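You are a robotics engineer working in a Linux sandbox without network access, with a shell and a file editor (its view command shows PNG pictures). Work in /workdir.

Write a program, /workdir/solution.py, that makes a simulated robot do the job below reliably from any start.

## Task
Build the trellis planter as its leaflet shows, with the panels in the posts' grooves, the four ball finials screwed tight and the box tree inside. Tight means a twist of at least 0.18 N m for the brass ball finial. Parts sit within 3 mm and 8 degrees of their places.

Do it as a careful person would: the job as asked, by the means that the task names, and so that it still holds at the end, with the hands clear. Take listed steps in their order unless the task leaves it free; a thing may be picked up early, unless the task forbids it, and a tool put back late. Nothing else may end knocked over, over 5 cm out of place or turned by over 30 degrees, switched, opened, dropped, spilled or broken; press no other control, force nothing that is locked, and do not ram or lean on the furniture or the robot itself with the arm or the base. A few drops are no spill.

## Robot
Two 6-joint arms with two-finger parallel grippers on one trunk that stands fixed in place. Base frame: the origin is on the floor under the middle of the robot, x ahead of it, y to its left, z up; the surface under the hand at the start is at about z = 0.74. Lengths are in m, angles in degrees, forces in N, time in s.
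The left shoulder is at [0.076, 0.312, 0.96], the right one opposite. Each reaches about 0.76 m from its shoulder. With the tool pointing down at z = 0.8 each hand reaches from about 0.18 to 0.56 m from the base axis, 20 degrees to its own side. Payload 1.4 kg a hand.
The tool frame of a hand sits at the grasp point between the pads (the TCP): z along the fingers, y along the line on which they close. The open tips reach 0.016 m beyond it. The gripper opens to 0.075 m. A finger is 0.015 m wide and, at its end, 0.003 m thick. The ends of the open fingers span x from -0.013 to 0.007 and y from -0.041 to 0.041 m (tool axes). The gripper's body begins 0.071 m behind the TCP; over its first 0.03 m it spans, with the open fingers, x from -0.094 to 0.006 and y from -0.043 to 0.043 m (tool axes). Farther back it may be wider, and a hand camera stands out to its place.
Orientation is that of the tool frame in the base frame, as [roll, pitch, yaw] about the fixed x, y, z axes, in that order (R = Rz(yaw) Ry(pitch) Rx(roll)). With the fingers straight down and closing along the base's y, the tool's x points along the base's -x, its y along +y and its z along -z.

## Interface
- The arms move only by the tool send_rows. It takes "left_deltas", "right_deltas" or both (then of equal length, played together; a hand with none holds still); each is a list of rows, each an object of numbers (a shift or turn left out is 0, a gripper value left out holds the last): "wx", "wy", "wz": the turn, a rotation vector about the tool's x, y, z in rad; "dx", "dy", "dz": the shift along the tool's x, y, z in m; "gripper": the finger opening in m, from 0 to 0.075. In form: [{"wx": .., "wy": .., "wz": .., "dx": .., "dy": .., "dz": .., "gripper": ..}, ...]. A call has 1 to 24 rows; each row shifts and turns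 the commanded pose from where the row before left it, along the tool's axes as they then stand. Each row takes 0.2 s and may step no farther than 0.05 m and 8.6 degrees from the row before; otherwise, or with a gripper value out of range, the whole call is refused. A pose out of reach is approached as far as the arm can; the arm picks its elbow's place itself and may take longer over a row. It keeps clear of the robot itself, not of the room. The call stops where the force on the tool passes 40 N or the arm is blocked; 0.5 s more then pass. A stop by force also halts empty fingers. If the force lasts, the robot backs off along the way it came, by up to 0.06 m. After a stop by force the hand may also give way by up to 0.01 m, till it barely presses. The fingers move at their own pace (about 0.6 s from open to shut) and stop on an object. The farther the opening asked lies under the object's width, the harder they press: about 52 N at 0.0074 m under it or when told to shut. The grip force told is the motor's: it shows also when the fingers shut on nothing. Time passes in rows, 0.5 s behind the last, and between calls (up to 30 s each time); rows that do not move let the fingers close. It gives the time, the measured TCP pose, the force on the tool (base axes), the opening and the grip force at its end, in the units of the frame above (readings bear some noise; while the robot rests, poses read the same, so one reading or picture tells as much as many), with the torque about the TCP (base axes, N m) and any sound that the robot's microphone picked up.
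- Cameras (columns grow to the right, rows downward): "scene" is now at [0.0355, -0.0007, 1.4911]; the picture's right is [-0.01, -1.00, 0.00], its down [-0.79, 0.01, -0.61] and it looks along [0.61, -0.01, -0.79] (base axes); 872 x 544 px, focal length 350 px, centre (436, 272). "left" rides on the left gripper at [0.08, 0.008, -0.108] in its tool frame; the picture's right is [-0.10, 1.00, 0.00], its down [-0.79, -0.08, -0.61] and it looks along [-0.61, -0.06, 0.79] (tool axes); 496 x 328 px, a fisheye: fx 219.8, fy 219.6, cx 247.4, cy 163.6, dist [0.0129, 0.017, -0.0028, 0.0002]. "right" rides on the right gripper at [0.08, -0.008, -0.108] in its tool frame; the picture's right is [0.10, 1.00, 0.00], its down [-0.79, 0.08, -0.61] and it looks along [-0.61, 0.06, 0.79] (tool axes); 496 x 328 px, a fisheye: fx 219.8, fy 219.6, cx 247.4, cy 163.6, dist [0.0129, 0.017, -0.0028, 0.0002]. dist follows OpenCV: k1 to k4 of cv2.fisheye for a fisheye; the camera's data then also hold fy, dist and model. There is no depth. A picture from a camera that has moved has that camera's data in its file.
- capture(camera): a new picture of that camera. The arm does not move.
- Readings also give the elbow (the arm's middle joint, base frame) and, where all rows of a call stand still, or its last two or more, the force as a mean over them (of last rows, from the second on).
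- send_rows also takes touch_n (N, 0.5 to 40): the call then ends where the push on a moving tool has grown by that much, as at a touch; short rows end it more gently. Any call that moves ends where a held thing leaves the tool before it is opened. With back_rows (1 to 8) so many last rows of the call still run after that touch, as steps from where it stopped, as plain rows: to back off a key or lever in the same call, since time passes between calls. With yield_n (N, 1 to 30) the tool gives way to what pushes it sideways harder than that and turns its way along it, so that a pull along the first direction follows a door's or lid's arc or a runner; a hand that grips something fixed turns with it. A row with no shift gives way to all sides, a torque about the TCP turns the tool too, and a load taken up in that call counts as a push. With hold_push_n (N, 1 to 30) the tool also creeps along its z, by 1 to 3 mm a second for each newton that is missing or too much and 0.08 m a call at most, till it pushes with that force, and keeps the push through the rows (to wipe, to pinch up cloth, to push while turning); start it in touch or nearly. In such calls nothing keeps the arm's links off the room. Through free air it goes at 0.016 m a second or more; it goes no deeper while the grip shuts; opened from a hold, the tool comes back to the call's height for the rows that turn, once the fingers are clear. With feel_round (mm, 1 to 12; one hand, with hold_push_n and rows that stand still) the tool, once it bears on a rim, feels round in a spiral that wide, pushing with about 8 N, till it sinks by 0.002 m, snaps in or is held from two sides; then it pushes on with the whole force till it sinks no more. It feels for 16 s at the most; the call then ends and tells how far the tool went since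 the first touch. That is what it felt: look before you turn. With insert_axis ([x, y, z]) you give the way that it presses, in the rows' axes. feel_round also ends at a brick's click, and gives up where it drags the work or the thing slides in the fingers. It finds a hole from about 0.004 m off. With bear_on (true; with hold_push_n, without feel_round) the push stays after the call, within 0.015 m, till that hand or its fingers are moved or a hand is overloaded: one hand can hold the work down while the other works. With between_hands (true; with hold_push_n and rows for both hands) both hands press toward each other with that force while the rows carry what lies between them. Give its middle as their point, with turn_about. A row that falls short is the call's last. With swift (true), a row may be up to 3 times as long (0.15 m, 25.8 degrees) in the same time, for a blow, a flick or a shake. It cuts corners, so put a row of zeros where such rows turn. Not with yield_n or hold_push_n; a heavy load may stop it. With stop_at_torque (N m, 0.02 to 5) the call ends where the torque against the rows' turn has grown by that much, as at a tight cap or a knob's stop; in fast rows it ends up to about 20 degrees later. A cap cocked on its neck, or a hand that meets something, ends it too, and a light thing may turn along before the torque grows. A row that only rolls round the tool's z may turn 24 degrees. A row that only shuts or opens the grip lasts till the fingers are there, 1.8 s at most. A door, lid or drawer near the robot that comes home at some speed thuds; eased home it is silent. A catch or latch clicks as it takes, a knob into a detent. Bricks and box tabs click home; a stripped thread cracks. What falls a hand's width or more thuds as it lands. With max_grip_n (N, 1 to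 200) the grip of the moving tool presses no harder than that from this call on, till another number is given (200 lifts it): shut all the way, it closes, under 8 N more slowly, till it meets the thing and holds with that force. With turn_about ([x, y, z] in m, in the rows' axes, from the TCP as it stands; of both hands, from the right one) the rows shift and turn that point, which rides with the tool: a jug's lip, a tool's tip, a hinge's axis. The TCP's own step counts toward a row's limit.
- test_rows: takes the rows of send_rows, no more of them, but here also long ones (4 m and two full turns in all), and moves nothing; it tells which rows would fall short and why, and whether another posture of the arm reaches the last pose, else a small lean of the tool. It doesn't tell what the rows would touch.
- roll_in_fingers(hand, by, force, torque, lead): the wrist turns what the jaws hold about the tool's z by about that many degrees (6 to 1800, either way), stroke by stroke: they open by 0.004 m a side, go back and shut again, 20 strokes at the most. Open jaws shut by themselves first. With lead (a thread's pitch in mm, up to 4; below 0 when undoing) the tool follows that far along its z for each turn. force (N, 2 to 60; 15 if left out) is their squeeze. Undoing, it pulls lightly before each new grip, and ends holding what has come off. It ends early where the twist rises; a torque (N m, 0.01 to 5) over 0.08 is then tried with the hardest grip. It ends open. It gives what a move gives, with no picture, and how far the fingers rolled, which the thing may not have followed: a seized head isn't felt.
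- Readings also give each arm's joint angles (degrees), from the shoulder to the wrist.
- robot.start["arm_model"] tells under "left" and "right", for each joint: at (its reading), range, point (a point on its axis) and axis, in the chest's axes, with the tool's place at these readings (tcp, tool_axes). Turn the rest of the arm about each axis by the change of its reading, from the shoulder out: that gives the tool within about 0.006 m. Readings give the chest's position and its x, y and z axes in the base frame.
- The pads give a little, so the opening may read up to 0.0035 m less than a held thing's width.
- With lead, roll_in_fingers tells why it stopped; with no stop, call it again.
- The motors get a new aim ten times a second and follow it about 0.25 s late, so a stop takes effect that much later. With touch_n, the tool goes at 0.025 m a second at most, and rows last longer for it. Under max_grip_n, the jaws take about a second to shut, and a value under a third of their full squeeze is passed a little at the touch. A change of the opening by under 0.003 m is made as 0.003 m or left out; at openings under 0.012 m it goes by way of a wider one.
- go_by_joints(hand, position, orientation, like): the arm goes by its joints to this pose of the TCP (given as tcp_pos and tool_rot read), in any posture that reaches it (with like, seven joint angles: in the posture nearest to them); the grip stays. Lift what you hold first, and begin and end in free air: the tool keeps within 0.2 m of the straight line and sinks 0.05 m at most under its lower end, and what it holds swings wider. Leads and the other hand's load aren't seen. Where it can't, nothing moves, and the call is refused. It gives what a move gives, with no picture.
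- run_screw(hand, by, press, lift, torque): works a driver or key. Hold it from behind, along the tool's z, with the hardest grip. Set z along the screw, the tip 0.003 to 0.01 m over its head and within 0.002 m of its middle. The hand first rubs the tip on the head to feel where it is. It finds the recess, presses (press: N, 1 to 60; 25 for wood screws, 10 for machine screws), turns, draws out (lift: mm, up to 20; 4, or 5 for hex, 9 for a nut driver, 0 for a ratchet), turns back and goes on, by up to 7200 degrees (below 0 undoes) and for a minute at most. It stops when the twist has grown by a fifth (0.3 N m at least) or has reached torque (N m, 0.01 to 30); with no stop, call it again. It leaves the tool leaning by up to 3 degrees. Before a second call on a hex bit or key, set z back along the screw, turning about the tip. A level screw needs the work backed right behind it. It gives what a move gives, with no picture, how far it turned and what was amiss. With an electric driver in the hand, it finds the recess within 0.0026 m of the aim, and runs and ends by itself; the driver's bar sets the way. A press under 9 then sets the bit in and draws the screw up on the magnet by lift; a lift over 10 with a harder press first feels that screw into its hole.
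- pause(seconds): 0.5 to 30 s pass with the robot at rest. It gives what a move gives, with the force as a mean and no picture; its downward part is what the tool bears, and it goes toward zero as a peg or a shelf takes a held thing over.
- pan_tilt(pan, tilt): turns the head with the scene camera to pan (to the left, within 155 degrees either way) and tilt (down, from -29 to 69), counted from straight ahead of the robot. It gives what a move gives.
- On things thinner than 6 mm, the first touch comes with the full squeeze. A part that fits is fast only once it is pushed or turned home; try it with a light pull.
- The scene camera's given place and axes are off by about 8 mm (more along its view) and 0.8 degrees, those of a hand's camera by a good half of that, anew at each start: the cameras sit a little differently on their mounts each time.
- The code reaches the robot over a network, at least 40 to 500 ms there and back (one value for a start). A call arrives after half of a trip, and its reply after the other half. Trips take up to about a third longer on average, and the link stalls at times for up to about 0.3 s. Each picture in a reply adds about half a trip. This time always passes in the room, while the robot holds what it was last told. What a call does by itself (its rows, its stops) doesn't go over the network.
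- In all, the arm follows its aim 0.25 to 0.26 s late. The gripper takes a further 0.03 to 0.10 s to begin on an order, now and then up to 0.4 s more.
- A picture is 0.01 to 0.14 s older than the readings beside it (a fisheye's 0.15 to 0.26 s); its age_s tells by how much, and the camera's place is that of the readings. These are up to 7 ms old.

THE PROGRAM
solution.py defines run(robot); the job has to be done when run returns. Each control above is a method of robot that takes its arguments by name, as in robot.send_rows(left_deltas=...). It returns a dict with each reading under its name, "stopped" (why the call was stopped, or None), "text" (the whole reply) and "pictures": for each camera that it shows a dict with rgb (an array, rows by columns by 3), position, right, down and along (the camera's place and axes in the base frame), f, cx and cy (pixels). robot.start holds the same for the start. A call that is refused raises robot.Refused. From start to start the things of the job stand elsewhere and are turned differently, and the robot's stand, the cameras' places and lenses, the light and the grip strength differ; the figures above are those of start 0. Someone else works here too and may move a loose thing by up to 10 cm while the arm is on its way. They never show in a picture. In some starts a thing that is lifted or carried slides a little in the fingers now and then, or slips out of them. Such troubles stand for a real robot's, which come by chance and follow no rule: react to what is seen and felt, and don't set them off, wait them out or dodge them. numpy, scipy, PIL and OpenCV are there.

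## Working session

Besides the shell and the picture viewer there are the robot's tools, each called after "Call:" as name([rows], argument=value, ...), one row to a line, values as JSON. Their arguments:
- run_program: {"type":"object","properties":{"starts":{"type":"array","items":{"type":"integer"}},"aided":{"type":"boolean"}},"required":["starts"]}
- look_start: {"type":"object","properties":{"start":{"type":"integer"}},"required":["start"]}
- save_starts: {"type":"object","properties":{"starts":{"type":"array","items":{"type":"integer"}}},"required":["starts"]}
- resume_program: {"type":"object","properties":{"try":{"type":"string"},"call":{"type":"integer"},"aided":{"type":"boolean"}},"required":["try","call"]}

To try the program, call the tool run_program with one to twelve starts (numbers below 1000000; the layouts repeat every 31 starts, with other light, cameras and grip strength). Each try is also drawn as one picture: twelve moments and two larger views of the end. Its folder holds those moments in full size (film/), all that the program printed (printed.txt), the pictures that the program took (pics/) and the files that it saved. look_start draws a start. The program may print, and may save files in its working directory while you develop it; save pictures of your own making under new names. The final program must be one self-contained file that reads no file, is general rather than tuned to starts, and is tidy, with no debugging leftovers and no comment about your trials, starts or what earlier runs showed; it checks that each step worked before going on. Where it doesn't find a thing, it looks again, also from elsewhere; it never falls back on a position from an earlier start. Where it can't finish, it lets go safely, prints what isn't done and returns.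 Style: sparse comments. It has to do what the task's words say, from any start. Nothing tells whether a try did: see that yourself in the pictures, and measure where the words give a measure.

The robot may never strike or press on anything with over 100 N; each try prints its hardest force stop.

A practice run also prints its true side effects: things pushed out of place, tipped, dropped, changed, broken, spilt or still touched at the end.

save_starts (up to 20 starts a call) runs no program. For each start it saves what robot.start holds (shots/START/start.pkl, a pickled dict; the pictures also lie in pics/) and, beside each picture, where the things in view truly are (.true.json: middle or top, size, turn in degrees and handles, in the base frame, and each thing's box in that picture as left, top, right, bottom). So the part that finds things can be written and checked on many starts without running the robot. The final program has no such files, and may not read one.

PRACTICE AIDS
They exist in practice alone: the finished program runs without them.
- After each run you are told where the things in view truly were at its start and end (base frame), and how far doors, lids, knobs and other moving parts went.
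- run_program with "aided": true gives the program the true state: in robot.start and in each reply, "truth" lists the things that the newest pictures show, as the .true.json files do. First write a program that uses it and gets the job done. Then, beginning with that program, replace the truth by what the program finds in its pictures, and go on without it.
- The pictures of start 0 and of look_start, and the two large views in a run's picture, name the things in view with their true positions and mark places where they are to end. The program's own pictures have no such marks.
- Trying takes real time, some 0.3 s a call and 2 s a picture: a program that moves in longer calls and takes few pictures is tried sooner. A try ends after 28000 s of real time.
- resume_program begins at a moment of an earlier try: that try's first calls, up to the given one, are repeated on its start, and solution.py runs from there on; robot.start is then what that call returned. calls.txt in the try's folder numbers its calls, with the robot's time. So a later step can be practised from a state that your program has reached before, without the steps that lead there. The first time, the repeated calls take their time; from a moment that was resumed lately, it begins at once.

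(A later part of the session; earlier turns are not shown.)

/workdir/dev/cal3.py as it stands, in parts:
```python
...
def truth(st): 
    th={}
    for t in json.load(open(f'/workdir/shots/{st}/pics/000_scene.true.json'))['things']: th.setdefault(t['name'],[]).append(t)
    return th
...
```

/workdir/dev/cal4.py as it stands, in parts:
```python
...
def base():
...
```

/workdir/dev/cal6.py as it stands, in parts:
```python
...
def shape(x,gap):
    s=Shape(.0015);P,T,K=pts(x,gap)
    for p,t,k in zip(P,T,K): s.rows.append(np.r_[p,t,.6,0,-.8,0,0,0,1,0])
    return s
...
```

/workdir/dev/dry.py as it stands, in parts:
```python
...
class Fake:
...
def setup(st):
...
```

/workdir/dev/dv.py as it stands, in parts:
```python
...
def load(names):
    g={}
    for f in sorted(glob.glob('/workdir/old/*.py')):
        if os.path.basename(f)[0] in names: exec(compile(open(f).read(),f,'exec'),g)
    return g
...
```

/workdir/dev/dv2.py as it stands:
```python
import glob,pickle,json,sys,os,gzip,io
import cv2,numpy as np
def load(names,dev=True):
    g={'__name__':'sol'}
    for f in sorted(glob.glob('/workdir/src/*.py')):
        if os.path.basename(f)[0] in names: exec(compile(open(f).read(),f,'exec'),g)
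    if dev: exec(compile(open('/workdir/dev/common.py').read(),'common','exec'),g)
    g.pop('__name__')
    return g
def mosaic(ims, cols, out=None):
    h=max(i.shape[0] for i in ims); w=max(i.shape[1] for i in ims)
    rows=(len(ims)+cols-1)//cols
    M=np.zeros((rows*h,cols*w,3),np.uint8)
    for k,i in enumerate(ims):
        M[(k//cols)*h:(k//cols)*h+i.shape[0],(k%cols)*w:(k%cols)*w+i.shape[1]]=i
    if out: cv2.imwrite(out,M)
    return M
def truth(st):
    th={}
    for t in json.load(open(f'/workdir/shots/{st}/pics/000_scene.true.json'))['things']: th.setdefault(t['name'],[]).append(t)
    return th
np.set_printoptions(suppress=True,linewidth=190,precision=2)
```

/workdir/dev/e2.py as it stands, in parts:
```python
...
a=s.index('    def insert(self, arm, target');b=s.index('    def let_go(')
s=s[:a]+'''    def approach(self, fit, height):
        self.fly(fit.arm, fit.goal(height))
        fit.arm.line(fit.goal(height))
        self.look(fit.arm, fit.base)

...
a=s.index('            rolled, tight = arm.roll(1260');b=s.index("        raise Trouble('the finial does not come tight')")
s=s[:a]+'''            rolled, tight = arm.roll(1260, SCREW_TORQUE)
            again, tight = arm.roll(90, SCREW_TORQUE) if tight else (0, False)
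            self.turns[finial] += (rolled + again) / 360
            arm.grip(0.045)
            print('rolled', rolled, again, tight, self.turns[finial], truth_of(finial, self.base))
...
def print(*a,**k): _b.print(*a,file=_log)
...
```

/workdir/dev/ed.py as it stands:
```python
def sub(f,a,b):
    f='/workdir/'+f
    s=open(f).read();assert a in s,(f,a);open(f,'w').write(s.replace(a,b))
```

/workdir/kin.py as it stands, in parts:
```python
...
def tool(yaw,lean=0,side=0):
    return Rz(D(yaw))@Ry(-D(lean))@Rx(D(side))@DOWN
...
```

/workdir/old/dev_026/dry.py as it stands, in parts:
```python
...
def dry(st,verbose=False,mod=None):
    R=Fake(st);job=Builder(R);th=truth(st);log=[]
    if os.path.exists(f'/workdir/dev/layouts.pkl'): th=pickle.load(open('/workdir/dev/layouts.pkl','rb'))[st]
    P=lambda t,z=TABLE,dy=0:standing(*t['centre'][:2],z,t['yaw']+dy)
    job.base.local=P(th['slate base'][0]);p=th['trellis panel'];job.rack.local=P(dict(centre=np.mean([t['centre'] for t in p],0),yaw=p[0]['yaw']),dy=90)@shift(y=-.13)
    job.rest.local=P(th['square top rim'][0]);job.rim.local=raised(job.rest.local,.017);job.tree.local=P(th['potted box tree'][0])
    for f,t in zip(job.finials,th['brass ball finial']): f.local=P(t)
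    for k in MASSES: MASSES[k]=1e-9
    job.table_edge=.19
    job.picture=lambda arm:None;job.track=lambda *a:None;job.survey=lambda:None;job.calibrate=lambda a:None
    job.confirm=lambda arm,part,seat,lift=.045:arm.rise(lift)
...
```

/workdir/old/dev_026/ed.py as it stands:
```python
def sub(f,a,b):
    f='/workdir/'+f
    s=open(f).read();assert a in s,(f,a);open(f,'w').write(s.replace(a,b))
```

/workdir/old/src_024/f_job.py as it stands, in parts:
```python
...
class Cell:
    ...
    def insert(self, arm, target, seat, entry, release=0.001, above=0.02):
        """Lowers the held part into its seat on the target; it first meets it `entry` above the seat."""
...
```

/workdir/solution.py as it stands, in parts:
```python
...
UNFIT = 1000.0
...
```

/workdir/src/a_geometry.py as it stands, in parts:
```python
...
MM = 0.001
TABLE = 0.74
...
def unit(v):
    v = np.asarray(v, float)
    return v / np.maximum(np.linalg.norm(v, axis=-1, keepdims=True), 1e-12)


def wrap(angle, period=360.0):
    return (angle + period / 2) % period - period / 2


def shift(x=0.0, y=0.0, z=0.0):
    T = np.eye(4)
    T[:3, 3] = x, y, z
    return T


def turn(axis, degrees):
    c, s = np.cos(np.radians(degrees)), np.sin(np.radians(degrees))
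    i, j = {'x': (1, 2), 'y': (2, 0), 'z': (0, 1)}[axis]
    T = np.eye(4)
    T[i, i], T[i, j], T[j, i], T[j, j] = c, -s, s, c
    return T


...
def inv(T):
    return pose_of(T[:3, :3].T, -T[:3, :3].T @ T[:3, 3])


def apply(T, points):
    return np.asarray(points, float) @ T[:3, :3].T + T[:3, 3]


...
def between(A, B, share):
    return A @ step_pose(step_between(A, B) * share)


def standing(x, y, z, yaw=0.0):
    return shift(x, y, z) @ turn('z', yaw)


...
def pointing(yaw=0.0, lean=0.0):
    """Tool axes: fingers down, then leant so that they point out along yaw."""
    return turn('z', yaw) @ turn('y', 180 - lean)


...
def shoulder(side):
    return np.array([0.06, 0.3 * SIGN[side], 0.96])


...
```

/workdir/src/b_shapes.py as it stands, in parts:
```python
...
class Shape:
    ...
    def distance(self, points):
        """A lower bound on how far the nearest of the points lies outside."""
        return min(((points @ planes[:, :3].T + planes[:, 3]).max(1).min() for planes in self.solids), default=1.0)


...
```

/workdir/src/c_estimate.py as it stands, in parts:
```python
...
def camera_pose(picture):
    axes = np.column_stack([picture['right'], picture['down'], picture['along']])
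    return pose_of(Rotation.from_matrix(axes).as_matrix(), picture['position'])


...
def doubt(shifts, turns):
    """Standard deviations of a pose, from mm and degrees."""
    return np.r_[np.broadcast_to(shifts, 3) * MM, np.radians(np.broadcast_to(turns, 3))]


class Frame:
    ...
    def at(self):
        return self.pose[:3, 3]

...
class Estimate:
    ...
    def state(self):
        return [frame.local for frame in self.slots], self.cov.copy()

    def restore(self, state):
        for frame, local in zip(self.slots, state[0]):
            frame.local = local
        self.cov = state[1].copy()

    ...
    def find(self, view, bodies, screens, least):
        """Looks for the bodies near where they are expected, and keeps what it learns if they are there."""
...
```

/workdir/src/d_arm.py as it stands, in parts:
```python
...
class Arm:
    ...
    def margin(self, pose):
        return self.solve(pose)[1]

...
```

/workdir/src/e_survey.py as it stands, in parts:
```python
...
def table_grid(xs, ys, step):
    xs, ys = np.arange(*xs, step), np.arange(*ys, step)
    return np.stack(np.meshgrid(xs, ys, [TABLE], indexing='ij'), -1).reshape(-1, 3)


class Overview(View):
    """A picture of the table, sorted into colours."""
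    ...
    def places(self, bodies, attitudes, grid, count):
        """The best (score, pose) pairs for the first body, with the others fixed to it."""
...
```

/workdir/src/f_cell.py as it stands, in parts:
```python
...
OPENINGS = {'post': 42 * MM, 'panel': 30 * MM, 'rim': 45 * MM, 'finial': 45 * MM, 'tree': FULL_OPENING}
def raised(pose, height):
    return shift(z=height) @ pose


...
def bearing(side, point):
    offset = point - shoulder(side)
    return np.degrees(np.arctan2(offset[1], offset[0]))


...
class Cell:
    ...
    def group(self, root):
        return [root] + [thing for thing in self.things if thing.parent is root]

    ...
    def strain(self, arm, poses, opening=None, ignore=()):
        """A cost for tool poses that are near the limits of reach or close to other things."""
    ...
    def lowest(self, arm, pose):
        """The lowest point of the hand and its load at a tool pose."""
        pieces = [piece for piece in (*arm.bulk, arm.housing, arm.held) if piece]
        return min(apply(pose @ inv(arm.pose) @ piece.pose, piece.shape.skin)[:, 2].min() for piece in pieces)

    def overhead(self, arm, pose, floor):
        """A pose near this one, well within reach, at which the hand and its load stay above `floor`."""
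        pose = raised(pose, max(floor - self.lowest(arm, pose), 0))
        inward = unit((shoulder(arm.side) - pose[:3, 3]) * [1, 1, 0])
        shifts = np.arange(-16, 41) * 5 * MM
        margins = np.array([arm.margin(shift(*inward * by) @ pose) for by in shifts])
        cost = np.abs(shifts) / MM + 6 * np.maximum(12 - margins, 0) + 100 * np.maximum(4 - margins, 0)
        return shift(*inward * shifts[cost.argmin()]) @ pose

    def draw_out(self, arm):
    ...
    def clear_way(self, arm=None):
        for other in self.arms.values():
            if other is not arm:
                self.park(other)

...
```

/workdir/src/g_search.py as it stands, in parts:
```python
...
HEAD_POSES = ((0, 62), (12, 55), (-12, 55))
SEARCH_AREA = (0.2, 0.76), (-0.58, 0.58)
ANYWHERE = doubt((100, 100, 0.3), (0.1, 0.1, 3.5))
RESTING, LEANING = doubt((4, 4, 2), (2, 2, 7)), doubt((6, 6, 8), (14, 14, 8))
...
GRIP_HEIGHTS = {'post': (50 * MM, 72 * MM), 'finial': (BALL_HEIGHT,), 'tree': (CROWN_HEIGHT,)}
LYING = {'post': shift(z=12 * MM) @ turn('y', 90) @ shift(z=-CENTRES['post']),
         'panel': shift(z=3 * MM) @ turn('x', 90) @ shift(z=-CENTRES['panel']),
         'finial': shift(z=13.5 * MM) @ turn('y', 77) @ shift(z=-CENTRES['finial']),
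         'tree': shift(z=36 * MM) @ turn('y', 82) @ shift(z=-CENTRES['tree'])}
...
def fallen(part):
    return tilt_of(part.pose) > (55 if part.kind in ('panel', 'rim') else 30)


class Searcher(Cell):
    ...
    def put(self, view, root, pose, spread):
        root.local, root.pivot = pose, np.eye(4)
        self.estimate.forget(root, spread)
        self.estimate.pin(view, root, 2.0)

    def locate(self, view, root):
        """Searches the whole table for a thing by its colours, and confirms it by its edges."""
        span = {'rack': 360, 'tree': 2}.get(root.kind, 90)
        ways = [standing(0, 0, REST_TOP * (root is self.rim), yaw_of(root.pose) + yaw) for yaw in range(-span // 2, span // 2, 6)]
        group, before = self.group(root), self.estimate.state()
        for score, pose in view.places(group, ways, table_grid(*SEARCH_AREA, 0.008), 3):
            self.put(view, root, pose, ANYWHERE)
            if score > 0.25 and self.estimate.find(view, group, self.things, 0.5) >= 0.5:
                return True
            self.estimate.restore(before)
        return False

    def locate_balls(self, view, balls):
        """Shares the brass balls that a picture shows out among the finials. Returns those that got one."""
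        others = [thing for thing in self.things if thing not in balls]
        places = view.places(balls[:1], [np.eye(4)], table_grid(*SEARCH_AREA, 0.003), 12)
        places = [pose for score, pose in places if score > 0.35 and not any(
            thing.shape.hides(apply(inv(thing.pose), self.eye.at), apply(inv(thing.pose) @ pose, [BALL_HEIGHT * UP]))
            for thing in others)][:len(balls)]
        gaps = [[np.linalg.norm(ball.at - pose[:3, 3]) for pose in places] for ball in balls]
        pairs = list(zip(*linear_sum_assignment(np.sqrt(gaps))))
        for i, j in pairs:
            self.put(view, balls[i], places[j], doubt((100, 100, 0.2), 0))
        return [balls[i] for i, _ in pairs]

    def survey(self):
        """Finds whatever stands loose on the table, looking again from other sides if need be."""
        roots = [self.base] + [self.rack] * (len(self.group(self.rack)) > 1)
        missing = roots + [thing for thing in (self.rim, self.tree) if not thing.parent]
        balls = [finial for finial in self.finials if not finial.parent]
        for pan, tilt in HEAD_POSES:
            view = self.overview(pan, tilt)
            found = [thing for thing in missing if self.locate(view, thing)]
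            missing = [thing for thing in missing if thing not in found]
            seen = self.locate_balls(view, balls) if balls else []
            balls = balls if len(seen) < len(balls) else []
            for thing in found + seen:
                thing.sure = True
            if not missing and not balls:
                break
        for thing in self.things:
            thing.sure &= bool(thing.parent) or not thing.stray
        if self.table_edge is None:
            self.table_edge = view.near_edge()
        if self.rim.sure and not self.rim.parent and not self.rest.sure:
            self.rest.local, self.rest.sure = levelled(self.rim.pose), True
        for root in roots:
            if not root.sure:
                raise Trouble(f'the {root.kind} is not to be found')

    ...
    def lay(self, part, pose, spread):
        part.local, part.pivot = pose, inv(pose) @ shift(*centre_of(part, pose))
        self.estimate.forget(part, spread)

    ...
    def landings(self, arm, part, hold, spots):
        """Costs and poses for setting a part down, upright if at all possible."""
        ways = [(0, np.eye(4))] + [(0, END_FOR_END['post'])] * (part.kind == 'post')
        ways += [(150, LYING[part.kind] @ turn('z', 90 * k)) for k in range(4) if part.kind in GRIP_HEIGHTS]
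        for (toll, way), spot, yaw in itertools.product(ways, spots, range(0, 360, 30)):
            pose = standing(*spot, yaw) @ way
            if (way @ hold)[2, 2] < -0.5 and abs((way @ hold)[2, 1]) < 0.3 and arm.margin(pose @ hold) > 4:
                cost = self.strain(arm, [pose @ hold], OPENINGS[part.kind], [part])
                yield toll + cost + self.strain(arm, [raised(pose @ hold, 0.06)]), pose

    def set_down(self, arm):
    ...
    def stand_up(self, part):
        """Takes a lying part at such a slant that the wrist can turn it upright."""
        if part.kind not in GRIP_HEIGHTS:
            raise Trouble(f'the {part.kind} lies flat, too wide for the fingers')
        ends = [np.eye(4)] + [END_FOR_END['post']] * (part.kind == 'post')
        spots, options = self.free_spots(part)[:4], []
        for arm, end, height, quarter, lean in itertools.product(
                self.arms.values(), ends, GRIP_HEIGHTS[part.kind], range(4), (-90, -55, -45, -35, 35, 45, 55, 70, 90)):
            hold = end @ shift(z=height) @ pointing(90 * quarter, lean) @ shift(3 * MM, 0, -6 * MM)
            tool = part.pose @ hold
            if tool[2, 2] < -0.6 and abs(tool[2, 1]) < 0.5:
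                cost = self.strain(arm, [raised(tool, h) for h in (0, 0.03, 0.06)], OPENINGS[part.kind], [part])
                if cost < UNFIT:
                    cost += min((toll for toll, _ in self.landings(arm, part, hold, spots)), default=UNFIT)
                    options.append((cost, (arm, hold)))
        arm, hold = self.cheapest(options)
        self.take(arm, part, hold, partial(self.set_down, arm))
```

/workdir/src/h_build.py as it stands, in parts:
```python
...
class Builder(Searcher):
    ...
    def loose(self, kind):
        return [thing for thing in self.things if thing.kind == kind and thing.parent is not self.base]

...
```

View /workdir/v/a.png

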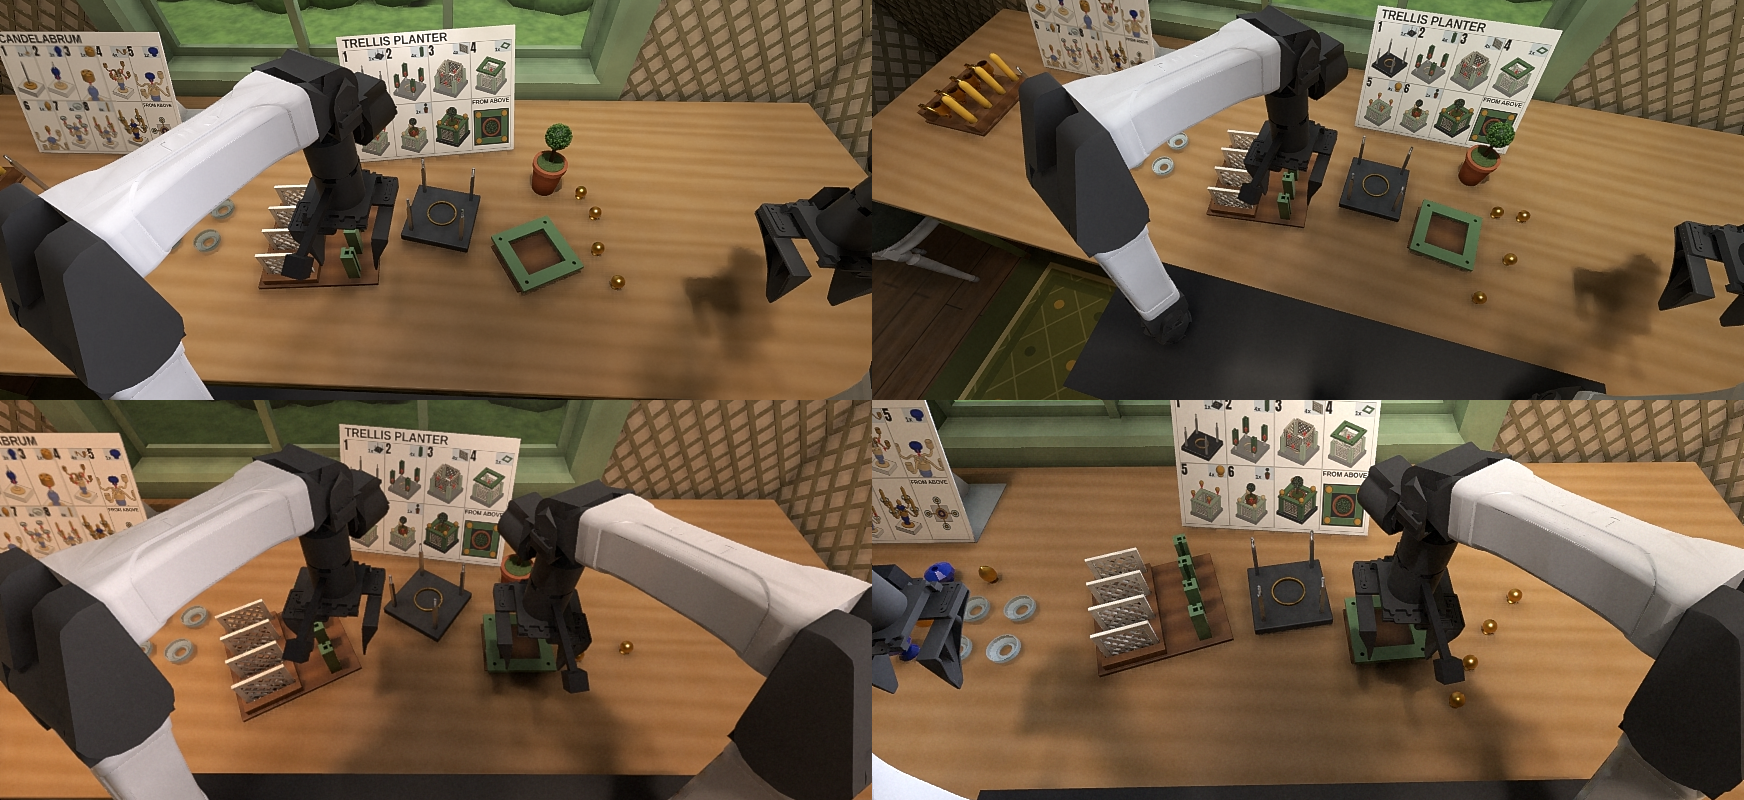

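```bash
cd /workdir; python - <<'E'
import sys;sys.path.insert(0,'/workdir/dev')
from ed import sub
G='src/g_search.py'
sub(G,"""        group, before = self.group(root), self.estimate.state()
        for score, pose in view.places(group, ways, table_grid(*SEARCH_AREA, 0.008), 3):
""","""        group, before, grid = self.group(root), self.estimate.state(), table_grid(*SEARCH_AREA, 0.008)
        if root.sure:
            grid = grid[np.linalg.norm(grid - root.at, axis=1) < FARTHEST_MOVE]
        for score, pose in view.places(group, ways, grid, 3):
""")
sub(G,'"""Searches the whole table for a thing','"""Searches the table for a thing')
sub(G,"""        pairs = list(zip(*linear_sum_assignment(np.sqrt(gaps))))
""","""        pairs = [(i, j) for i, j in zip(*linear_sum_assignment(np.sqrt(gaps))) if gaps[i][j] < FARTHEST_MOVE or not balls[i].sure]
""")
sub(G,"SEARCH_AREA = (0.2, 0.76), (-0.58, 0.58)\n","SEARCH_AREA, FARTHEST_MOVE = ((0.2, 0.76), (-0.58, 0.58)), 0.16\n")
sub(G,"(self.rim, self.tree) if not thing.parent]","(self.rim, self.tree) if not thing.parent and not thing.stray]")
E
cd dev; cat > t14.py <<'E'
from dry import *
for d in sys.argv[1:]:
    st=int(d.split('start')[1]);R=Fake(st%31);job=Builder(R);th=truth(st%31);n=[0]
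    f=sorted(glob.glob(d+'/pics/*_scene.png'))[1];pic=json.load(open(f[:-3]+'json'));pic['rgb']=cv2.imread(f)[...,::-1]
    def ov(p,t):
        n[0]+=1;job.neck.local=camera_pose(pic);return Overview(pic,job.eye)
    job.overview=ov
    try: job.survey()
    except Trouble as e: print(e)
    out=''
    for k,name in (('base','slate base'),('post','grooved corner post'),('panel','trellis panel'),('rim','square top rim'),('tree','potted box tree'),('finial','brass ball finial')):
        if name in th: out+=' %s %.0f'%(k,1000*max(min(np.linalg.norm(t.at[:2]-x['centre'][:2]) for t in job.things if t.kind==k) for x in th[name]))
    print(st,'views',n[0],out,'edge %.3f'%job.table_edge,[t.kind for t in job.things if not t.sure],flush=True)
E
time (ls -d ../runs/02[346]* | OMP_NUM_THREADS=1 xargs -P 2 -n 4 python t14.py 2>&1| sort -n | cut -c1-220)
```

```text
0 views 1  base 3 post 5 panel 5 rim 3 tree 3 finial 7 edge 0.188 []
3 views 1  base 9 post 11 panel 12 rim 8 tree 9 finial 9 edge 0.202 []
9 views 1  base 19 post 18 panel 18 rim 17 tree 20 finial 23 edge 0.192 []
17 views 1  base 15 post 14 panel 14 rim 13 tree 17 finial 17 edge 0.188 []
29 views 1  base 4 post 6 panel 6 rim 5 tree 6 finial 9 edge 0.200 []
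32 views 1  base 13 post 12 panel 14 rim 13 tree 17 finial 17 edge 0.188 []
33 views 1  base 5 post 3 panel 3 rim 4 tree 4 finial 7 edge 0.184 []
35 views 1  base 12 post 54 panel 54 rim 13 tree 13 finial 16 edge 0.194 []
36 views 1  base 20 post 24 panel 25 rim 18 tree 24 finial 20 edge 0.194 []
37 views 1  base 7 post 8 panel 8 rim 5 tree 7 finial 7 edge 0.188 []
38 views 1  base 11 post 14 panel 14 rim 12 tree 13 finial 15 edge 0.202 []
39 views 1  base 2 post 1 panel 2 rim 1 tree 1 finial 2 edge 0.192 []
41 views 1  base 19 post 19 panel 19 rim 18 tree 19 finial 22 edge 0.192 []
42 views 1  base 3 post 3 panel 4 rim 4 tree 6 finial 9 edge 0.186 []
43 views 1  base 16 post 16 panel 16 rim 16 tree 18 finial 19 edge 0.182 []
44 views 1  base 14 post 14 panel 13 rim 16 tree 16 finial 19 edge 0.184 []
45 views 1  base 5 post 5 panel 5 rim 7 tree 8 finial 9 edge 0.194 []
46 views 1  base 7 post 7 panel 8 rim 7 tree 8 finial 8 edge 0.190 []
47 views 1  base 12 post 13 panel 15 rim 12 tree 16 finial 19 edge 0.190 []
48 views 1  base 5 post 5 panel 4 rim 8 tree 9 finial 15 edge 0.194 []
49 views 1  base 5 post 6 panel 5 rim 6 tree 7 finial 11 edge 0.186 []
50 views 1  base 15 post 16 panel 17 rim 15 tree 15 finial 19 edge 0.208 []
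51 views 1  base 9 post 11 panel 10 rim 7 tree 9 finial 11 edge 0.190 []
52 views 1  base 12 post 10 panel 10 rim 12 tree 15 finial 15 edge 0.192 []
53 views 1  base 8 post 9 panel 9 rim 8 tree 9 finial 11 edge 0.194 []
54 views 1  base 3 post 7 panel 8 rim 3 tree 2 finial 6 edge 0.190 []
55 views 1  base 5 post 5 panel 6 rim 2 tree 3 finial 7 edge 0.186 []
real	1m24.674s
user	2m30.374s
sys	0m1.466s
```

```bash
cd /workdir; python - <<'E'
import sys;sys.path.insert(0,'/workdir/dev')
from ed import sub
G='src/g_search.py'
sub(G,"""        for score, pose in view.places(group, ways, grid, 3):
            self.put(view, root, pose, ANYWHERE)
            if score > 0.25 and self.estimate.find(view, group, self.things, 0.5) >= 0.5:
                return True
            self.estimate.restore(before)
        return False
""","""        best, found = 0.5, None
        for score, pose in view.places(group, ways, grid, 4):
            self.put(view, root, pose, ANYWHERE)
            share = self.estimate.find(view, group, self.things, best) if score > 0.25 else 0.0
            if share > best:
                best, found = share, self.estimate.state()
            self.estimate.restore(before)
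        self.estimate.restore(found or before)
        return found is not None
""")
E
cd dev; cat >> t14.py <<'E'
E
sed -i 's/^for d in sys.argv\[1:\]:/_f=Estimate.find;L=[]\ndef f2(s,v,b,*a):\n    r=_f(s,v,b,*a);L.append(b[0].kind[:2]+"%.2f"%r);return r\nEstimate.find=f2\nfor d in sys.argv[1:]:\n    L.clear()/; s/,flush=True)/," ".join(L),flush=True)/' t14.py
time (ls -d ../runs/02[346]* | OMP_NUM_THREADS=1 xargs -P 2 -n 4 python t14.py 2>&1| sort -n | cut -c1-240)
```

```text
0 views 1  base 3 post 4 panel 5 rim 4 tree 5 finial 7 edge 0.188 [] ba0.94 ba0.94 ba0.75 ba0.30 ra0.86 ra0.65 ra0.67 ra0.86 ri0.90 ri0.57 ri0.59 ri0.56 tr0.92 tr0.92 tr0.45 tr0.92
3 views 1  base 8 post 11 panel 12 rim 7 tree 9 finial 11 edge 0.198 [] ba0.93 ba0.37 ba0.40 ba0.39 ra0.83 ra0.65 ra0.57 ra0.82 ri0.94 ri0.62 ri0.59 ri0.64 tr0.93 tr0.93 tr0.72 tr0.90
9 views 1  base 20 post 18 panel 19 rim 18 tree 22 finial 25 edge 0.190 [] ba0.95 ba0.82 ba0.33 ba0.94 ra0.87 ra0.67 ra0.86 ra0.57 ri0.89 ri0.53 ri0.54 ri0.55 tr0.94 tr0.94 tr0.93
17 views 1  base 18 post 18 panel 18 rim 15 tree 20 finial 21 edge 0.190 [] ba0.91 ba0.48 ba0.41 ba0.59 ra0.86 ra0.64 ra0.63 ra0.86 ri0.93 ri0.53 ri0.59 ri0.56 tr0.92 tr0.92 tr0.93 tr0.54
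29 views 1  base 4 post 6 panel 6 rim 4 tree 6 finial 6 edge 0.198 [] ba0.94 ba0.48 ba0.45 ba0.52 ra0.97 ra0.74 ra0.78 ra0.53 ri0.96 ri0.58 ri0.57 ri0.57 tr0.94 tr0.95 tr0.95
32 views 1  base 14 post 12 panel 14 rim 14 tree 18 finial 18 edge 0.186 [] ba0.95 ba0.94 ba0.84 ba0.45 ra0.85 ra0.60 ra0.59 ra0.44 ri0.93 ri0.57 ri0.58 ri0.57 tr0.93 tr0.91 tr0.93
33 views 1  base 5 post 3 panel 3 rim 4 tree 4 finial 7 edge 0.184 [] ba0.97 ba0.66 ba0.57 ba0.34 ra0.90 ra0.67 ra0.63 ra0.64 ri0.94 ri0.72 ri0.57 ri0.58 tr0.94 tr0.93 tr0.93
35 views 1  base 11 post 11 panel 11 rim 12 tree 12 finial 15 edge 0.192 [] ba0.95 ba0.44 ba0.66 ba0.29 ra0.63 ra0.84 ra0.66 ra0.51 ri0.95 ri0.57 ri0.55 ri0.54 tr0.94 tr0.95 tr0.93
36 views 1  base 15 post 17 panel 17 rim 14 tree 18 finial 17 edge 0.188 [] ba0.93 ba0.93 ba0.33 ba0.47 ra0.82 ra0.64 ra0.82 ra0.64 ri0.90 ri0.61 ri0.57 ri0.57 tr0.91 tr0.92 tr0.92
37 views 1  base 12 post 14 panel 14 rim 10 tree 13 finial 12 edge 0.188 [] ba0.93 ba0.93 ba0.93 ba0.26 ra0.90 ra0.89 ra0.67 ra0.67 ri0.88 ri0.49 ri0.54 ri0.52 tr0.91 tr0.91 tr0.91 tr0.40
38 views 1  base 11 post 14 panel 14 rim 12 tree 13 finial 15 edge 0.204 [] ba0.94 ba0.94 ba0.67 ba0.27 ra0.88 ra0.65 ra0.86 ra0.65 ri0.88 ri0.54 ri0.52 ri0.51 tr0.92 tr0.92 tr0.92
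39 views 1  base 2 post 1 panel 2 rim 1 tree 1 finial 2 edge 0.192 [] ba0.93 ba0.82 ba0.46 ba0.45 ra0.89 ra0.67 ra0.68 ra0.48 ri0.94 ri0.61 ri0.55 ri0.55 tr0.92 tr0.92 tr0.91 tr0.64
41 views 1  base 19 post 19 panel 19 rim 18 tree 19 finial 22 edge 0.194 [] ba0.94 ba0.92 ba0.25 ba0.30 ra0.88 ra0.64 ra0.67 ra0.51 ri0.92 ri0.56 ri0.57 ri0.56 tr0.93 tr0.88 tr0.93 tr0.93
42 views 1  base 4 post 2 panel 4 rim 5 tree 7 finial 11 edge 0.184 [] ba0.90 ba0.89 ba0.51 ba0.41 ra0.87 ra0.65 ra0.68 ra0.64 ri0.90 ri0.56 ri0.56 ri0.56 tr0.93 tr0.93 tr0.93
43 views 1  base 19 post 19 panel 19 rim 19 tree 21 finial 22 edge 0.182 [] ba0.90 ba0.90 ba0.34 ba0.39 ra0.84 ra0.61 ra0.65 ra0.48 ri0.92 ri0.57 ri0.56 ri0.60 tr0.91 tr0.91 tr0.91 tr0.91
44 views 1  base 14 post 14 panel 13 rim 16 tree 16 finial 19 edge 0.184 [] ba0.92 ba0.35 ba0.36 ba0.30 ra0.98 ra0.98 ra0.78 ra0.74 ri0.95 ri0.56 ri0.54 ri0.54 tr0.94 tr0.62 tr0.93 tr0.66
45 views 1  base 4 post 5 panel 5 rim 6 tree 7 finial 9 edge 0.192 [] ba0.94 ba0.94 ba0.44 ba0.37 ra0.89 ra0.69 ra0.69 ra0.53 ri0.91 ri0.58 ri0.56 ri0.55 tr0.91 tr0.90 tr0.91 tr0.90
46 views 1  base 8 post 8 panel 9 rim 7 tree 8 finial 9 edge 0.192 [] ba0.90 ba0.90 ba0.40 ba0.29 ra0.86 ra0.62 ra0.65 ra0.44 ri0.93 ri0.57 ri0.58 ri0.57 tr0.93 tr0.93 tr0.63
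47 views 1  base 12 post 13 panel 15 rim 12 tree 16 finial 19 edge 0.190 [] ba0.93 ba0.34 ba0.37 ba0.79 ra0.86 ra0.63 ra0.64 ra0.47 ri0.93 ri0.71 ri0.55 ri0.59 tr0.95 tr0.95 tr0.64
48 views 1  base 5 post 5 panel 5 rim 8 tree 9 finial 14 edge 0.192 [] ba0.89 ba0.39 ba0.30 ba0.34 ra0.86 ra0.65 ra0.62 ra0.59 ri0.90 ri0.54 ri0.50 ri0.54 tr0.88 tr0.90 tr0.87 tr0.52
49 views 1  base 2 post 4 panel 4 rim 1 tree 3 finial 7 edge 0.186 [] ba0.94 ba0.94 ba0.44 ba0.94 ra0.88 ra0.69 ra0.69 ra0.59 ri0.94 ri0.66 ri0.63 ri0.66 tr0.95 tr0.94 tr0.95
50 views 1  base 14 post 15 panel 15 rim 15 tree 15 finial 19 edge 0.206 [] ba0.95 ba0.95 ba0.86 ba0.95 ra0.82 ra0.82 ra0.68 ra0.65 ri0.93 ri0.58 ri0.58 ri0.56 tr0.92 tr0.94 tr0.76 tr0.93
51 views 1  base 9 post 11 panel 10 rim 8 tree 10 finial 11 edge 0.188 [] ba0.93 ba0.40 ba0.92 ba0.43 ra0.83 ra0.64 ra0.69 ra0.55 ri0.94 ri0.60 ri0.62 ri0.59 tr0.95 tr0.96
52 views 1  base 11 post 12 panel 13 rim 9 tree 10 finial 10 edge 0.182 [] ba0.95 ba0.82 ba0.95 ba0.49 ra0.83 ra0.63 ra0.64 ra0.69 ri0.94 ri0.62 ri0.62 ri0.66 tr0.93 tr0.93 tr0.93
53 views 1  base 7 post 8 panel 8 rim 7 tree 8 finial 11 edge 0.192 [] ba0.96 ba0.96 ba0.31 ba0.37 ra0.88 ra0.67 ra0.87 ra0.72 ri0.94 ri0.58 ri0.58 ri0.58 tr0.94 tr0.94
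54 views 1  base 4 post 8 panel 8 rim 4 tree 2 finial 4 edge 0.190 [] ba0.95 ba0.93 ba0.44 ba0.46 ra0.85 ra0.63 ra0.62 ra0.51 ri0.90 ri0.54 ri0.59 ri0.89 tr0.92 tr0.92 tr0.92
55 views 1  base 5 post 5 panel 6 rim 2 tree 3 finial 7 edge 0.186 [] ba0.95 ba0.71 ba0.76 ba0.54 ra0.86 ra0.65 ra0.66 ra0.65 ri0.93 ri0.58 ri0.58 ri0.61 tr0.94 tr0.94
real	2m17.147s
user	4m2.300s
sys	0m1.607s
```

```bash
cd /workdir; python - <<'E'
import sys;sys.path.insert(0,'/workdir/dev')
from ed import sub
G='src/g_search.py'
sub(G,"self.things, best) if score > 0.25 else 0.0","self.things, best) if score > 0.25 and best < 0.8 else 0.0")
E
cd dev; cat > t15.py <<'E'
"""kinematic test of stand_up"""
from dry import *
rng=np.random.default_rng(int(sys.argv[2]) if len(sys.argv)>2 else 0);kind=sys.argv[1]
for trial in range(10):
    st=int(rng.integers(31));R,job=setup(st);job.base.local=standing(.32,.025,TABLE);job.clear_way()
    part=job.loose(kind)[0]
    while True:
        p=np.array([rng.uniform(.27,.62),rng.uniform(-.42,.42),TABLE]);yaw=rng.uniform(0,360)
        part.parent=None;job.lay(part,standing(*p,yaw)@LYING[kind],doubt(2,2))
        if min(t.shape.distance(apply(inv(t.pose),part.skin)) for t in job.things if t is not part)>.002: break
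    ch=job.cheapest;out=[]
    def cheap(o): o=list(o);out.append('%.0f/%d'%(min([x[0] for x in o],default=-1),sum(x[0]<UNFIT for x in o)));return ch(o)
    job.cheapest=cheap;t0=time.time()
    try:
        for i in range(3):
            job.stand_up(part);arm=[a for a in job.arms.values() if a.held][0];out.append(arm.side);arm.errand();part.sure=True
            if part.pose[2,2]<-.5 or not fallen(part): out.append('UP');break
    except Trouble as e: out.append('FAIL '+str(e));traceback.print_exc(limit=-3) if 'neither' not in str(e) else 0
    print(kind,st,p[:2].round(2),'%.0f'%yaw,' '.join(out),'%.0fs'%(time.time()-t0),flush=True)
E
time (printf 'post\nfinial\ntree\n' | OMP_NUM_THREADS=1 xargs -P 2 -n 1 python t15.py 2>&1| cut -c1-240)
```

```text
finial 26 [ 0.36 -0.39] 6 33/4 right 0/67 UP 0s
post 26 [ 0.36 -0.39] 6 9/9 right 0/39 UP 1s
finial 19 [0.53 0.04] 337 170/1 left 152/13 155/2 left 152/13 155/2 left 152/13 1s
post 19 [0.53 0.04] 337 48/3 left 29/11 UP 0s
finial 8 [0.27 0.3 ] 12 -1/0 FAIL neither hand can get at it 0s
post 8 [0.27 0.3 ] 12 -1/0 FAIL neither hand can get at it 0s
finial 25 [ 0.53 -0.27] 311 -1/0 FAIL neither hand can get at it 0s
finial 0 [ 0.37 -0.06] 10 -1/0 FAIL neither hand can get at it 0s
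finial 16 [0.31 0.14] 233 28/5 right 10/36 UP 0s
post 25 [ 0.28 -0.32] 241 28/13 right 0/24 UP 1s
finial 7 [0.51 0.13] 248 6/9 right 0/34 UP 0s
post 16 [0.61 0.16] 234 22/3 left 0/22 UP 0s
finial 19 [ 0.41 -0.31] 260 4/9 right 0/17 UP 0s
post 20 [0.52 0.02] 112 13/4 left 3/21 UP 0s
finial 26 [ 0.6  -0.12] 206 -1/0 FAIL neither hand can get at it 0s
post 13 [ 0.39 -0.09] 320 153/5 right 152/44 5/6 right 0/60 UP 1s
finial 16 [ 0.49 -0.35] 300 152/2 right 151/21 151/3 right 151/21 151/3 right 151/21 1s
post 15 [0.56 0.24] 86 23/15 left 13/28 UP 1s
post 24 [ 0.29 -0.14] 54 10/13 right 0/18 UP 1s
tree 26 [ 0.36 -0.39] 6 153/1 right 150/7 150/2 right 150/8 150/2 right 150/8 1s
tree 19 [0.53 0.04] 337 -1/0 FAIL neither hand can get at it 0s
Traceback (most recent call last):
  File "/workdir/src/g_search.py", line 234, in set_down
    self.fly(arm, pose @ inv(arm.palm.local @ part.local))
    ~~~~~~~~^^^^^^^^^^^^^^^^^^^^^^^^^^^^^^^^^^^^^^^^^^^^^^
  File "/workdir/src/f_cell.py", line 171, in fly
    arm.swing(goal, opening=opening)
    ~~~~~~~~~^^^^^^^^^^^^^^^^^^^^^^^
  File "/workdir/src/d_arm.py", line 175, in swing
    raise Trouble('a pose is out of reach')
sol.Trouble: a pose is out of reach
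post 27 [ 0.51 -0.25] 339 13/6 right 0/39 FAIL a pose is out of reach 0s
tree 8 [ 0.28 -0.32] 241 163/1 right 150/4 150/1 right 150/4 150/1 right 150/4 1s
tree 25 [0.5 0.1] 138 36/1 left 13/4 UP 0s
tree 14 [0.52 0.02] 112 14/1 left 0/14 UP 0s
tree 30 [0.3  0.28] 283 2/4 right 0/13 UP 0s
tree 9 [ 0.35 -0.38] 146 150/1 right 150/8 150/1 right 150/8 150/1 right 150/8 1s
tree 7 [ 0.6  -0.11] 38 -1/0 FAIL neither hand can get at it 0s
tree 15 [ 0.59 -0.05] 344 -1/0 FAIL neither hand can get at it 0s
tree 19 [ 0.54 -0.  ] 191 -1/0 FAIL neither hand can get at it 0s
real	0m7.869s
user	0m12.673s
sys	0m0.456s
```

```bash
cd /workdir; python - <<'E'
import sys;sys.path.insert(0,'/workdir/dev')
from ed import sub
F,G='src/f_cell.py','src/g_search.py'
sub(F,"""        pose = raised(pose, max(floor - self.lowest(arm, pose), 0))
        inward = unit((shoulder(arm.side) - pose[:3, 3]) * [1, 1, 0])
        shifts = np.arange(-16, 41) * 5 * MM
        margins = np.array([arm.margin(shift(*inward * by) @ pose) for by in shifts])
        cost = np.abs(shifts) / MM + 6 * np.maximum(12 - margins, 0) + 100 * np.maximum(4 - margins, 0)
        return shift(*inward * shifts[cost.argmin()]) @ pose
""","""        inward, shifts = unit((shoulder(arm.side) - pose[:3, 3]) * [1, 1, 0]), np.arange(-16, 41) * 5 * MM
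        easy = shift(*pose[:3, 3]) @ pointing(bearing(arm.side, pose[:3, 3]), 15)
        for share in (0.0, 0.2, 0.4, 0.7, 1.0):
            high = between(pose, easy, share)
            high = raised(high, max(floor - self.lowest(arm, high), 0))
            margins = np.array([arm.margin(shift(*inward * by) @ high) for by in shifts])
            if margins.max() > 4:
                break
        cost = np.abs(shifts) / MM + 6 * np.maximum(12 - margins, 0) + 100 * np.maximum(4 - margins, 0)
        return shift(*inward * shifts[cost.argmin()]) @ high
""")
sub(G,"""        ways += [(150, LYING[part.kind] @ turn('z', 90 * k)) for k in range(4) if part.kind in GRIP_HEIGHTS]
        for (toll, way), spot, yaw in itertools.product(ways, spots, range(0, 360, 30)):
            pose = standing(*spot, yaw) @ way
            if (way @ hold)[2, 2] < -0.5 and abs((way @ hold)[2, 1]) < 0.3 and arm.margin(pose @ hold) > 4:
                cost = self.strain(arm, [pose @ hold], OPENINGS[part.kind], [part])
                yield toll + cost + self.strain(arm, [raised(pose @ hold, 0.06)]), pose
""","""        ways += [(1, LYING[part.kind] @ turn('z', 90 * k)) for k in range(4) if part.kind in GRIP_HEIGHTS]
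        ways = [(lying, way) for lying, way in ways if (way @ hold)[2, 2] < -0.5 and abs((way @ hold)[2, 1]) < 0.3]
        for (lying, way), spot, yaw in itertools.product(ways, spots, range(0, 360, 20)):
            pose = standing(*spot, yaw) @ way
            if arm.margin(pose @ hold) > 4:
                cost = self.strain(arm, [pose @ hold], OPENINGS[part.kind], [part]) + self.strain(arm, [raised(pose @ hold, 0.06)])
                yield cost + lying * (100 + abs(wrap(yaw - bearing(arm.side, spot) - 180)) / 2), pose
""")
sub(G,"""        for arm, end, height, quarter, lean in itertools.product(
                self.arms.values(), ends, GRIP_HEIGHTS[part.kind], range(4), (-90, -55, -45, -35, 35, 45, 55, 70, 90)):
            hold = end @ shift(z=height) @ pointing(90 * quarter, lean) @ shift(3 * MM, 0, -6 * MM)
""","""        leans = (-110, -90, -70, -55, -45, -38, -30, 30, 38, 45, 55, 70, 90, 110)
        skews = (0,) if part.kind == 'post' else (0, -20, 20, -45, 45)
        for arm, end, height, quarter, lean, skew in itertools.product(
                self.arms.values(), ends, GRIP_HEIGHTS[part.kind], range(4), leans, skews):
            hold = end @ shift(z=height) @ pointing(90 * quarter, lean) @ turn('z', skew) @ shift(3 * MM, 0, -6 * MM)
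""")
sub(G,"options.append((cost, (arm, hold)))","options.append((cost + abs(skew) / 2, (arm, hold)))")
sub(G,"if tool[2, 2] < -0.6 and abs(tool[2, 1]) < 0.5:","if tool[2, 2] < -0.55 and abs(tool[2, 1]) < 0.45:")
E
cd dev; sed -i 's/range(10)/range(20)/' t15.py; time (printf 'post\nfinial\ntree\n' | OMP_NUM_THREADS=1 xargs -P 2 -n 1 python t15.py 2>&1| cut -c1-240 | sort -s -k1,1)
```

```text
finial 26 [ 0.36 -0.39] 6 33/24 right 0/98 UP 1s
finial 19 [0.53 0.04] 337 161/8 left 144/21 0/33 left 0/15 UP 2s
finial 8 [0.27 0.3 ] 12 154/2 left 104/26 16/37 left 0/38 UP 2s
finial 25 [ 0.53 -0.27] 311 140/4 right 114/34 103/15 right 102/36 103/12 right 102/36 2s
finial 0 [ 0.37 -0.06] 10 -1/0 FAIL neither hand can get at it 0s
finial 16 [0.31 0.14] 233 28/18 right 10/57 UP 1s
finial 7 [0.51 0.13] 248 6/41 right 0/72 UP 2s
finial 19 [ 0.41 -0.31] 260 4/29 right 0/28 UP 2s
finial 26 [ 0.6  -0.12] 206 -1/0 FAIL neither hand can get at it 0s
finial 16 [ 0.49 -0.35] 300 123/17 right 106/43 6/17 right 0/54 UP 2s
finial 12 [0.35 0.32] 21 139/10 left 109/45 104/12 left 103/58 104/9 left 103/58 2s
finial 24 [ 0.39 -0.29] 162 19/22 right 0/42 UP 1s
finial 27 [ 0.35 -0.38] 146 9/22 right 0/67 UP 1s
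finial 24 [ 0.34 -0.34] 209 6/14 right 0/43 UP 1s
finial 27 [ 0.51 -0.25] 339 135/15 right 105/44 7/24 right 0/67 UP 2s
finial 9 [ 0.59 -0.05] 344 141/4 right 110/22 104/15 right 104/45 104/15 right 104/45 2s
finial 6 [0.42 0.1 ] 358 136/7 left 133/44 1/41 left 0/54 UP 3s
finial 15 [ 0.6  -0.03] 273 -1/0 FAIL neither hand can get at it 0s
finial 12 [0.31 0.19] 334 140/11 left 128/48 34/23 left 11/61 UP 2s
finial 15 [ 0.61 -0.41] 311 142/5 right 110/40 10/24 right 0/62 UP 2s
post 26 [ 0.36 -0.39] 6 9/15 right 0/62 UP 1s
post 19 [0.53 0.04] 337 19/8 left 0/15 UP 1s
post 8 [0.27 0.3 ] 12 -1/0 FAIL neither hand can get at it 0s
post 25 [ 0.28 -0.32] 241 23/22 right 0/39 UP 1s
post 16 [0.61 0.16] 234 22/3 left 0/32 UP 0s
post 20 [0.52 0.02] 112 9/7 left 0/38 UP 1s
post 13 [ 0.39 -0.09] 320 131/9 right 129/58 1/25 right 0/81 UP 2s
post 15 [0.56 0.24] 86 11/27 left 0/41 UP 1s
post 24 [ 0.29 -0.14] 54 9/22 left 0/27 UP 1s
post 27 [ 0.51 -0.25] 339 9/10 right 0/63 UP 1s
post 1 [ 0.6  -0.03] 273 -1/0 FAIL neither hand can get at it 0s
post 11 [0.44 0.02] 283 9/19 right 0/28 UP 1s
post 2 [0.53 0.18] 336 141/3 left 140/31 1/27 left 0/35 UP 1s
post 12 [0.31 0.19] 334 140/7 left 138/59 10/19 left 0/42 UP 2s
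post 20 [ 0.61 -0.3 ] 350 9/3 right 0/54 UP 0s
post 30 [ 0.6  -0.39] 264 -1/0 FAIL neither hand can get at it 0s
post 5 [0.28 0.18] 6 4/8 left 0/35 UP 1s
post 19 [0.54 0.01] 334 115/5 right 105/15 21/10 right 0/26 UP 1s
post 8 [ 0.35 -0.32] 104 9/25 right 0/46 UP 1s
post 2 [0.48 0.05] 291 2/21 right 0/24 UP 1s
tree 26 [ 0.36 -0.39] 6 134/12 right 124/13 113/7 right 113/8 113/3 right 113/8 1s
tree 19 [0.53 0.04] 337 -1/0 FAIL neither hand can get at it 0s
tree 8 [ 0.28 -0.32] 241 105/4 right 105/9 105/5 right 105/9 105/5 right 105/9 1s
tree 25 [0.5 0.1] 138 24/7 left 0/2 UP 0s
tree 14 [0.52 0.02] 112 10/12 left 0/21 UP 1s
tree 30 [0.3  0.28] 283 2/25 right 0/17 UP 1s
tree 9 [ 0.35 -0.38] 146 113/11 right 113/16 113/3 right 113/16 113/3 right 113/16 1s
tree 7 [ 0.6  -0.11] 38 -1/0 FAIL neither hand can get at it 0s
tree 15 [ 0.59 -0.05] 344 -1/0 FAIL neither hand can get at it 0s
tree 19 [ 0.54 -0.  ] 191 104/10 left 104/6 13/7 left 3/6 UP 1s
tree 7 [ 0.56 -0.02] 84 11/8 left 0/9 UP 1s
tree 24 [0.28 0.18] 6 132/3 left 102/9 3/22 left 3/9 UP 1s
tree 2 [ 0.56 -0.36] 124 3/24 right 0/10 UP 1s
tree 23 [0.48 0.05] 291 11/16 right 0/24 UP 1s
tree 1 [0.46 0.08] 305 160/2 left 128/1 1/17 left 0/5 UP 1s
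tree 17 [ 0.54 -0.16] 97 9/19 left 9/15 UP 1s
tree 15 [0.58 0.01] 124 3/15 left 3/12 UP 1s
tree 26 [ 0.62 -0.15] 66 -1/0 FAIL neither hand can get at it 0s
tree 8 [0.59 0.05] 208 0/25 right 0/10 UP 1s
tree 27 [0.3 0.4] 206 130/2 left 113/16 113/3 left 113/16 113/3 left 113/16 1s
real	0m31.037s
user	0m59.584s
sys	0m0.657s
```

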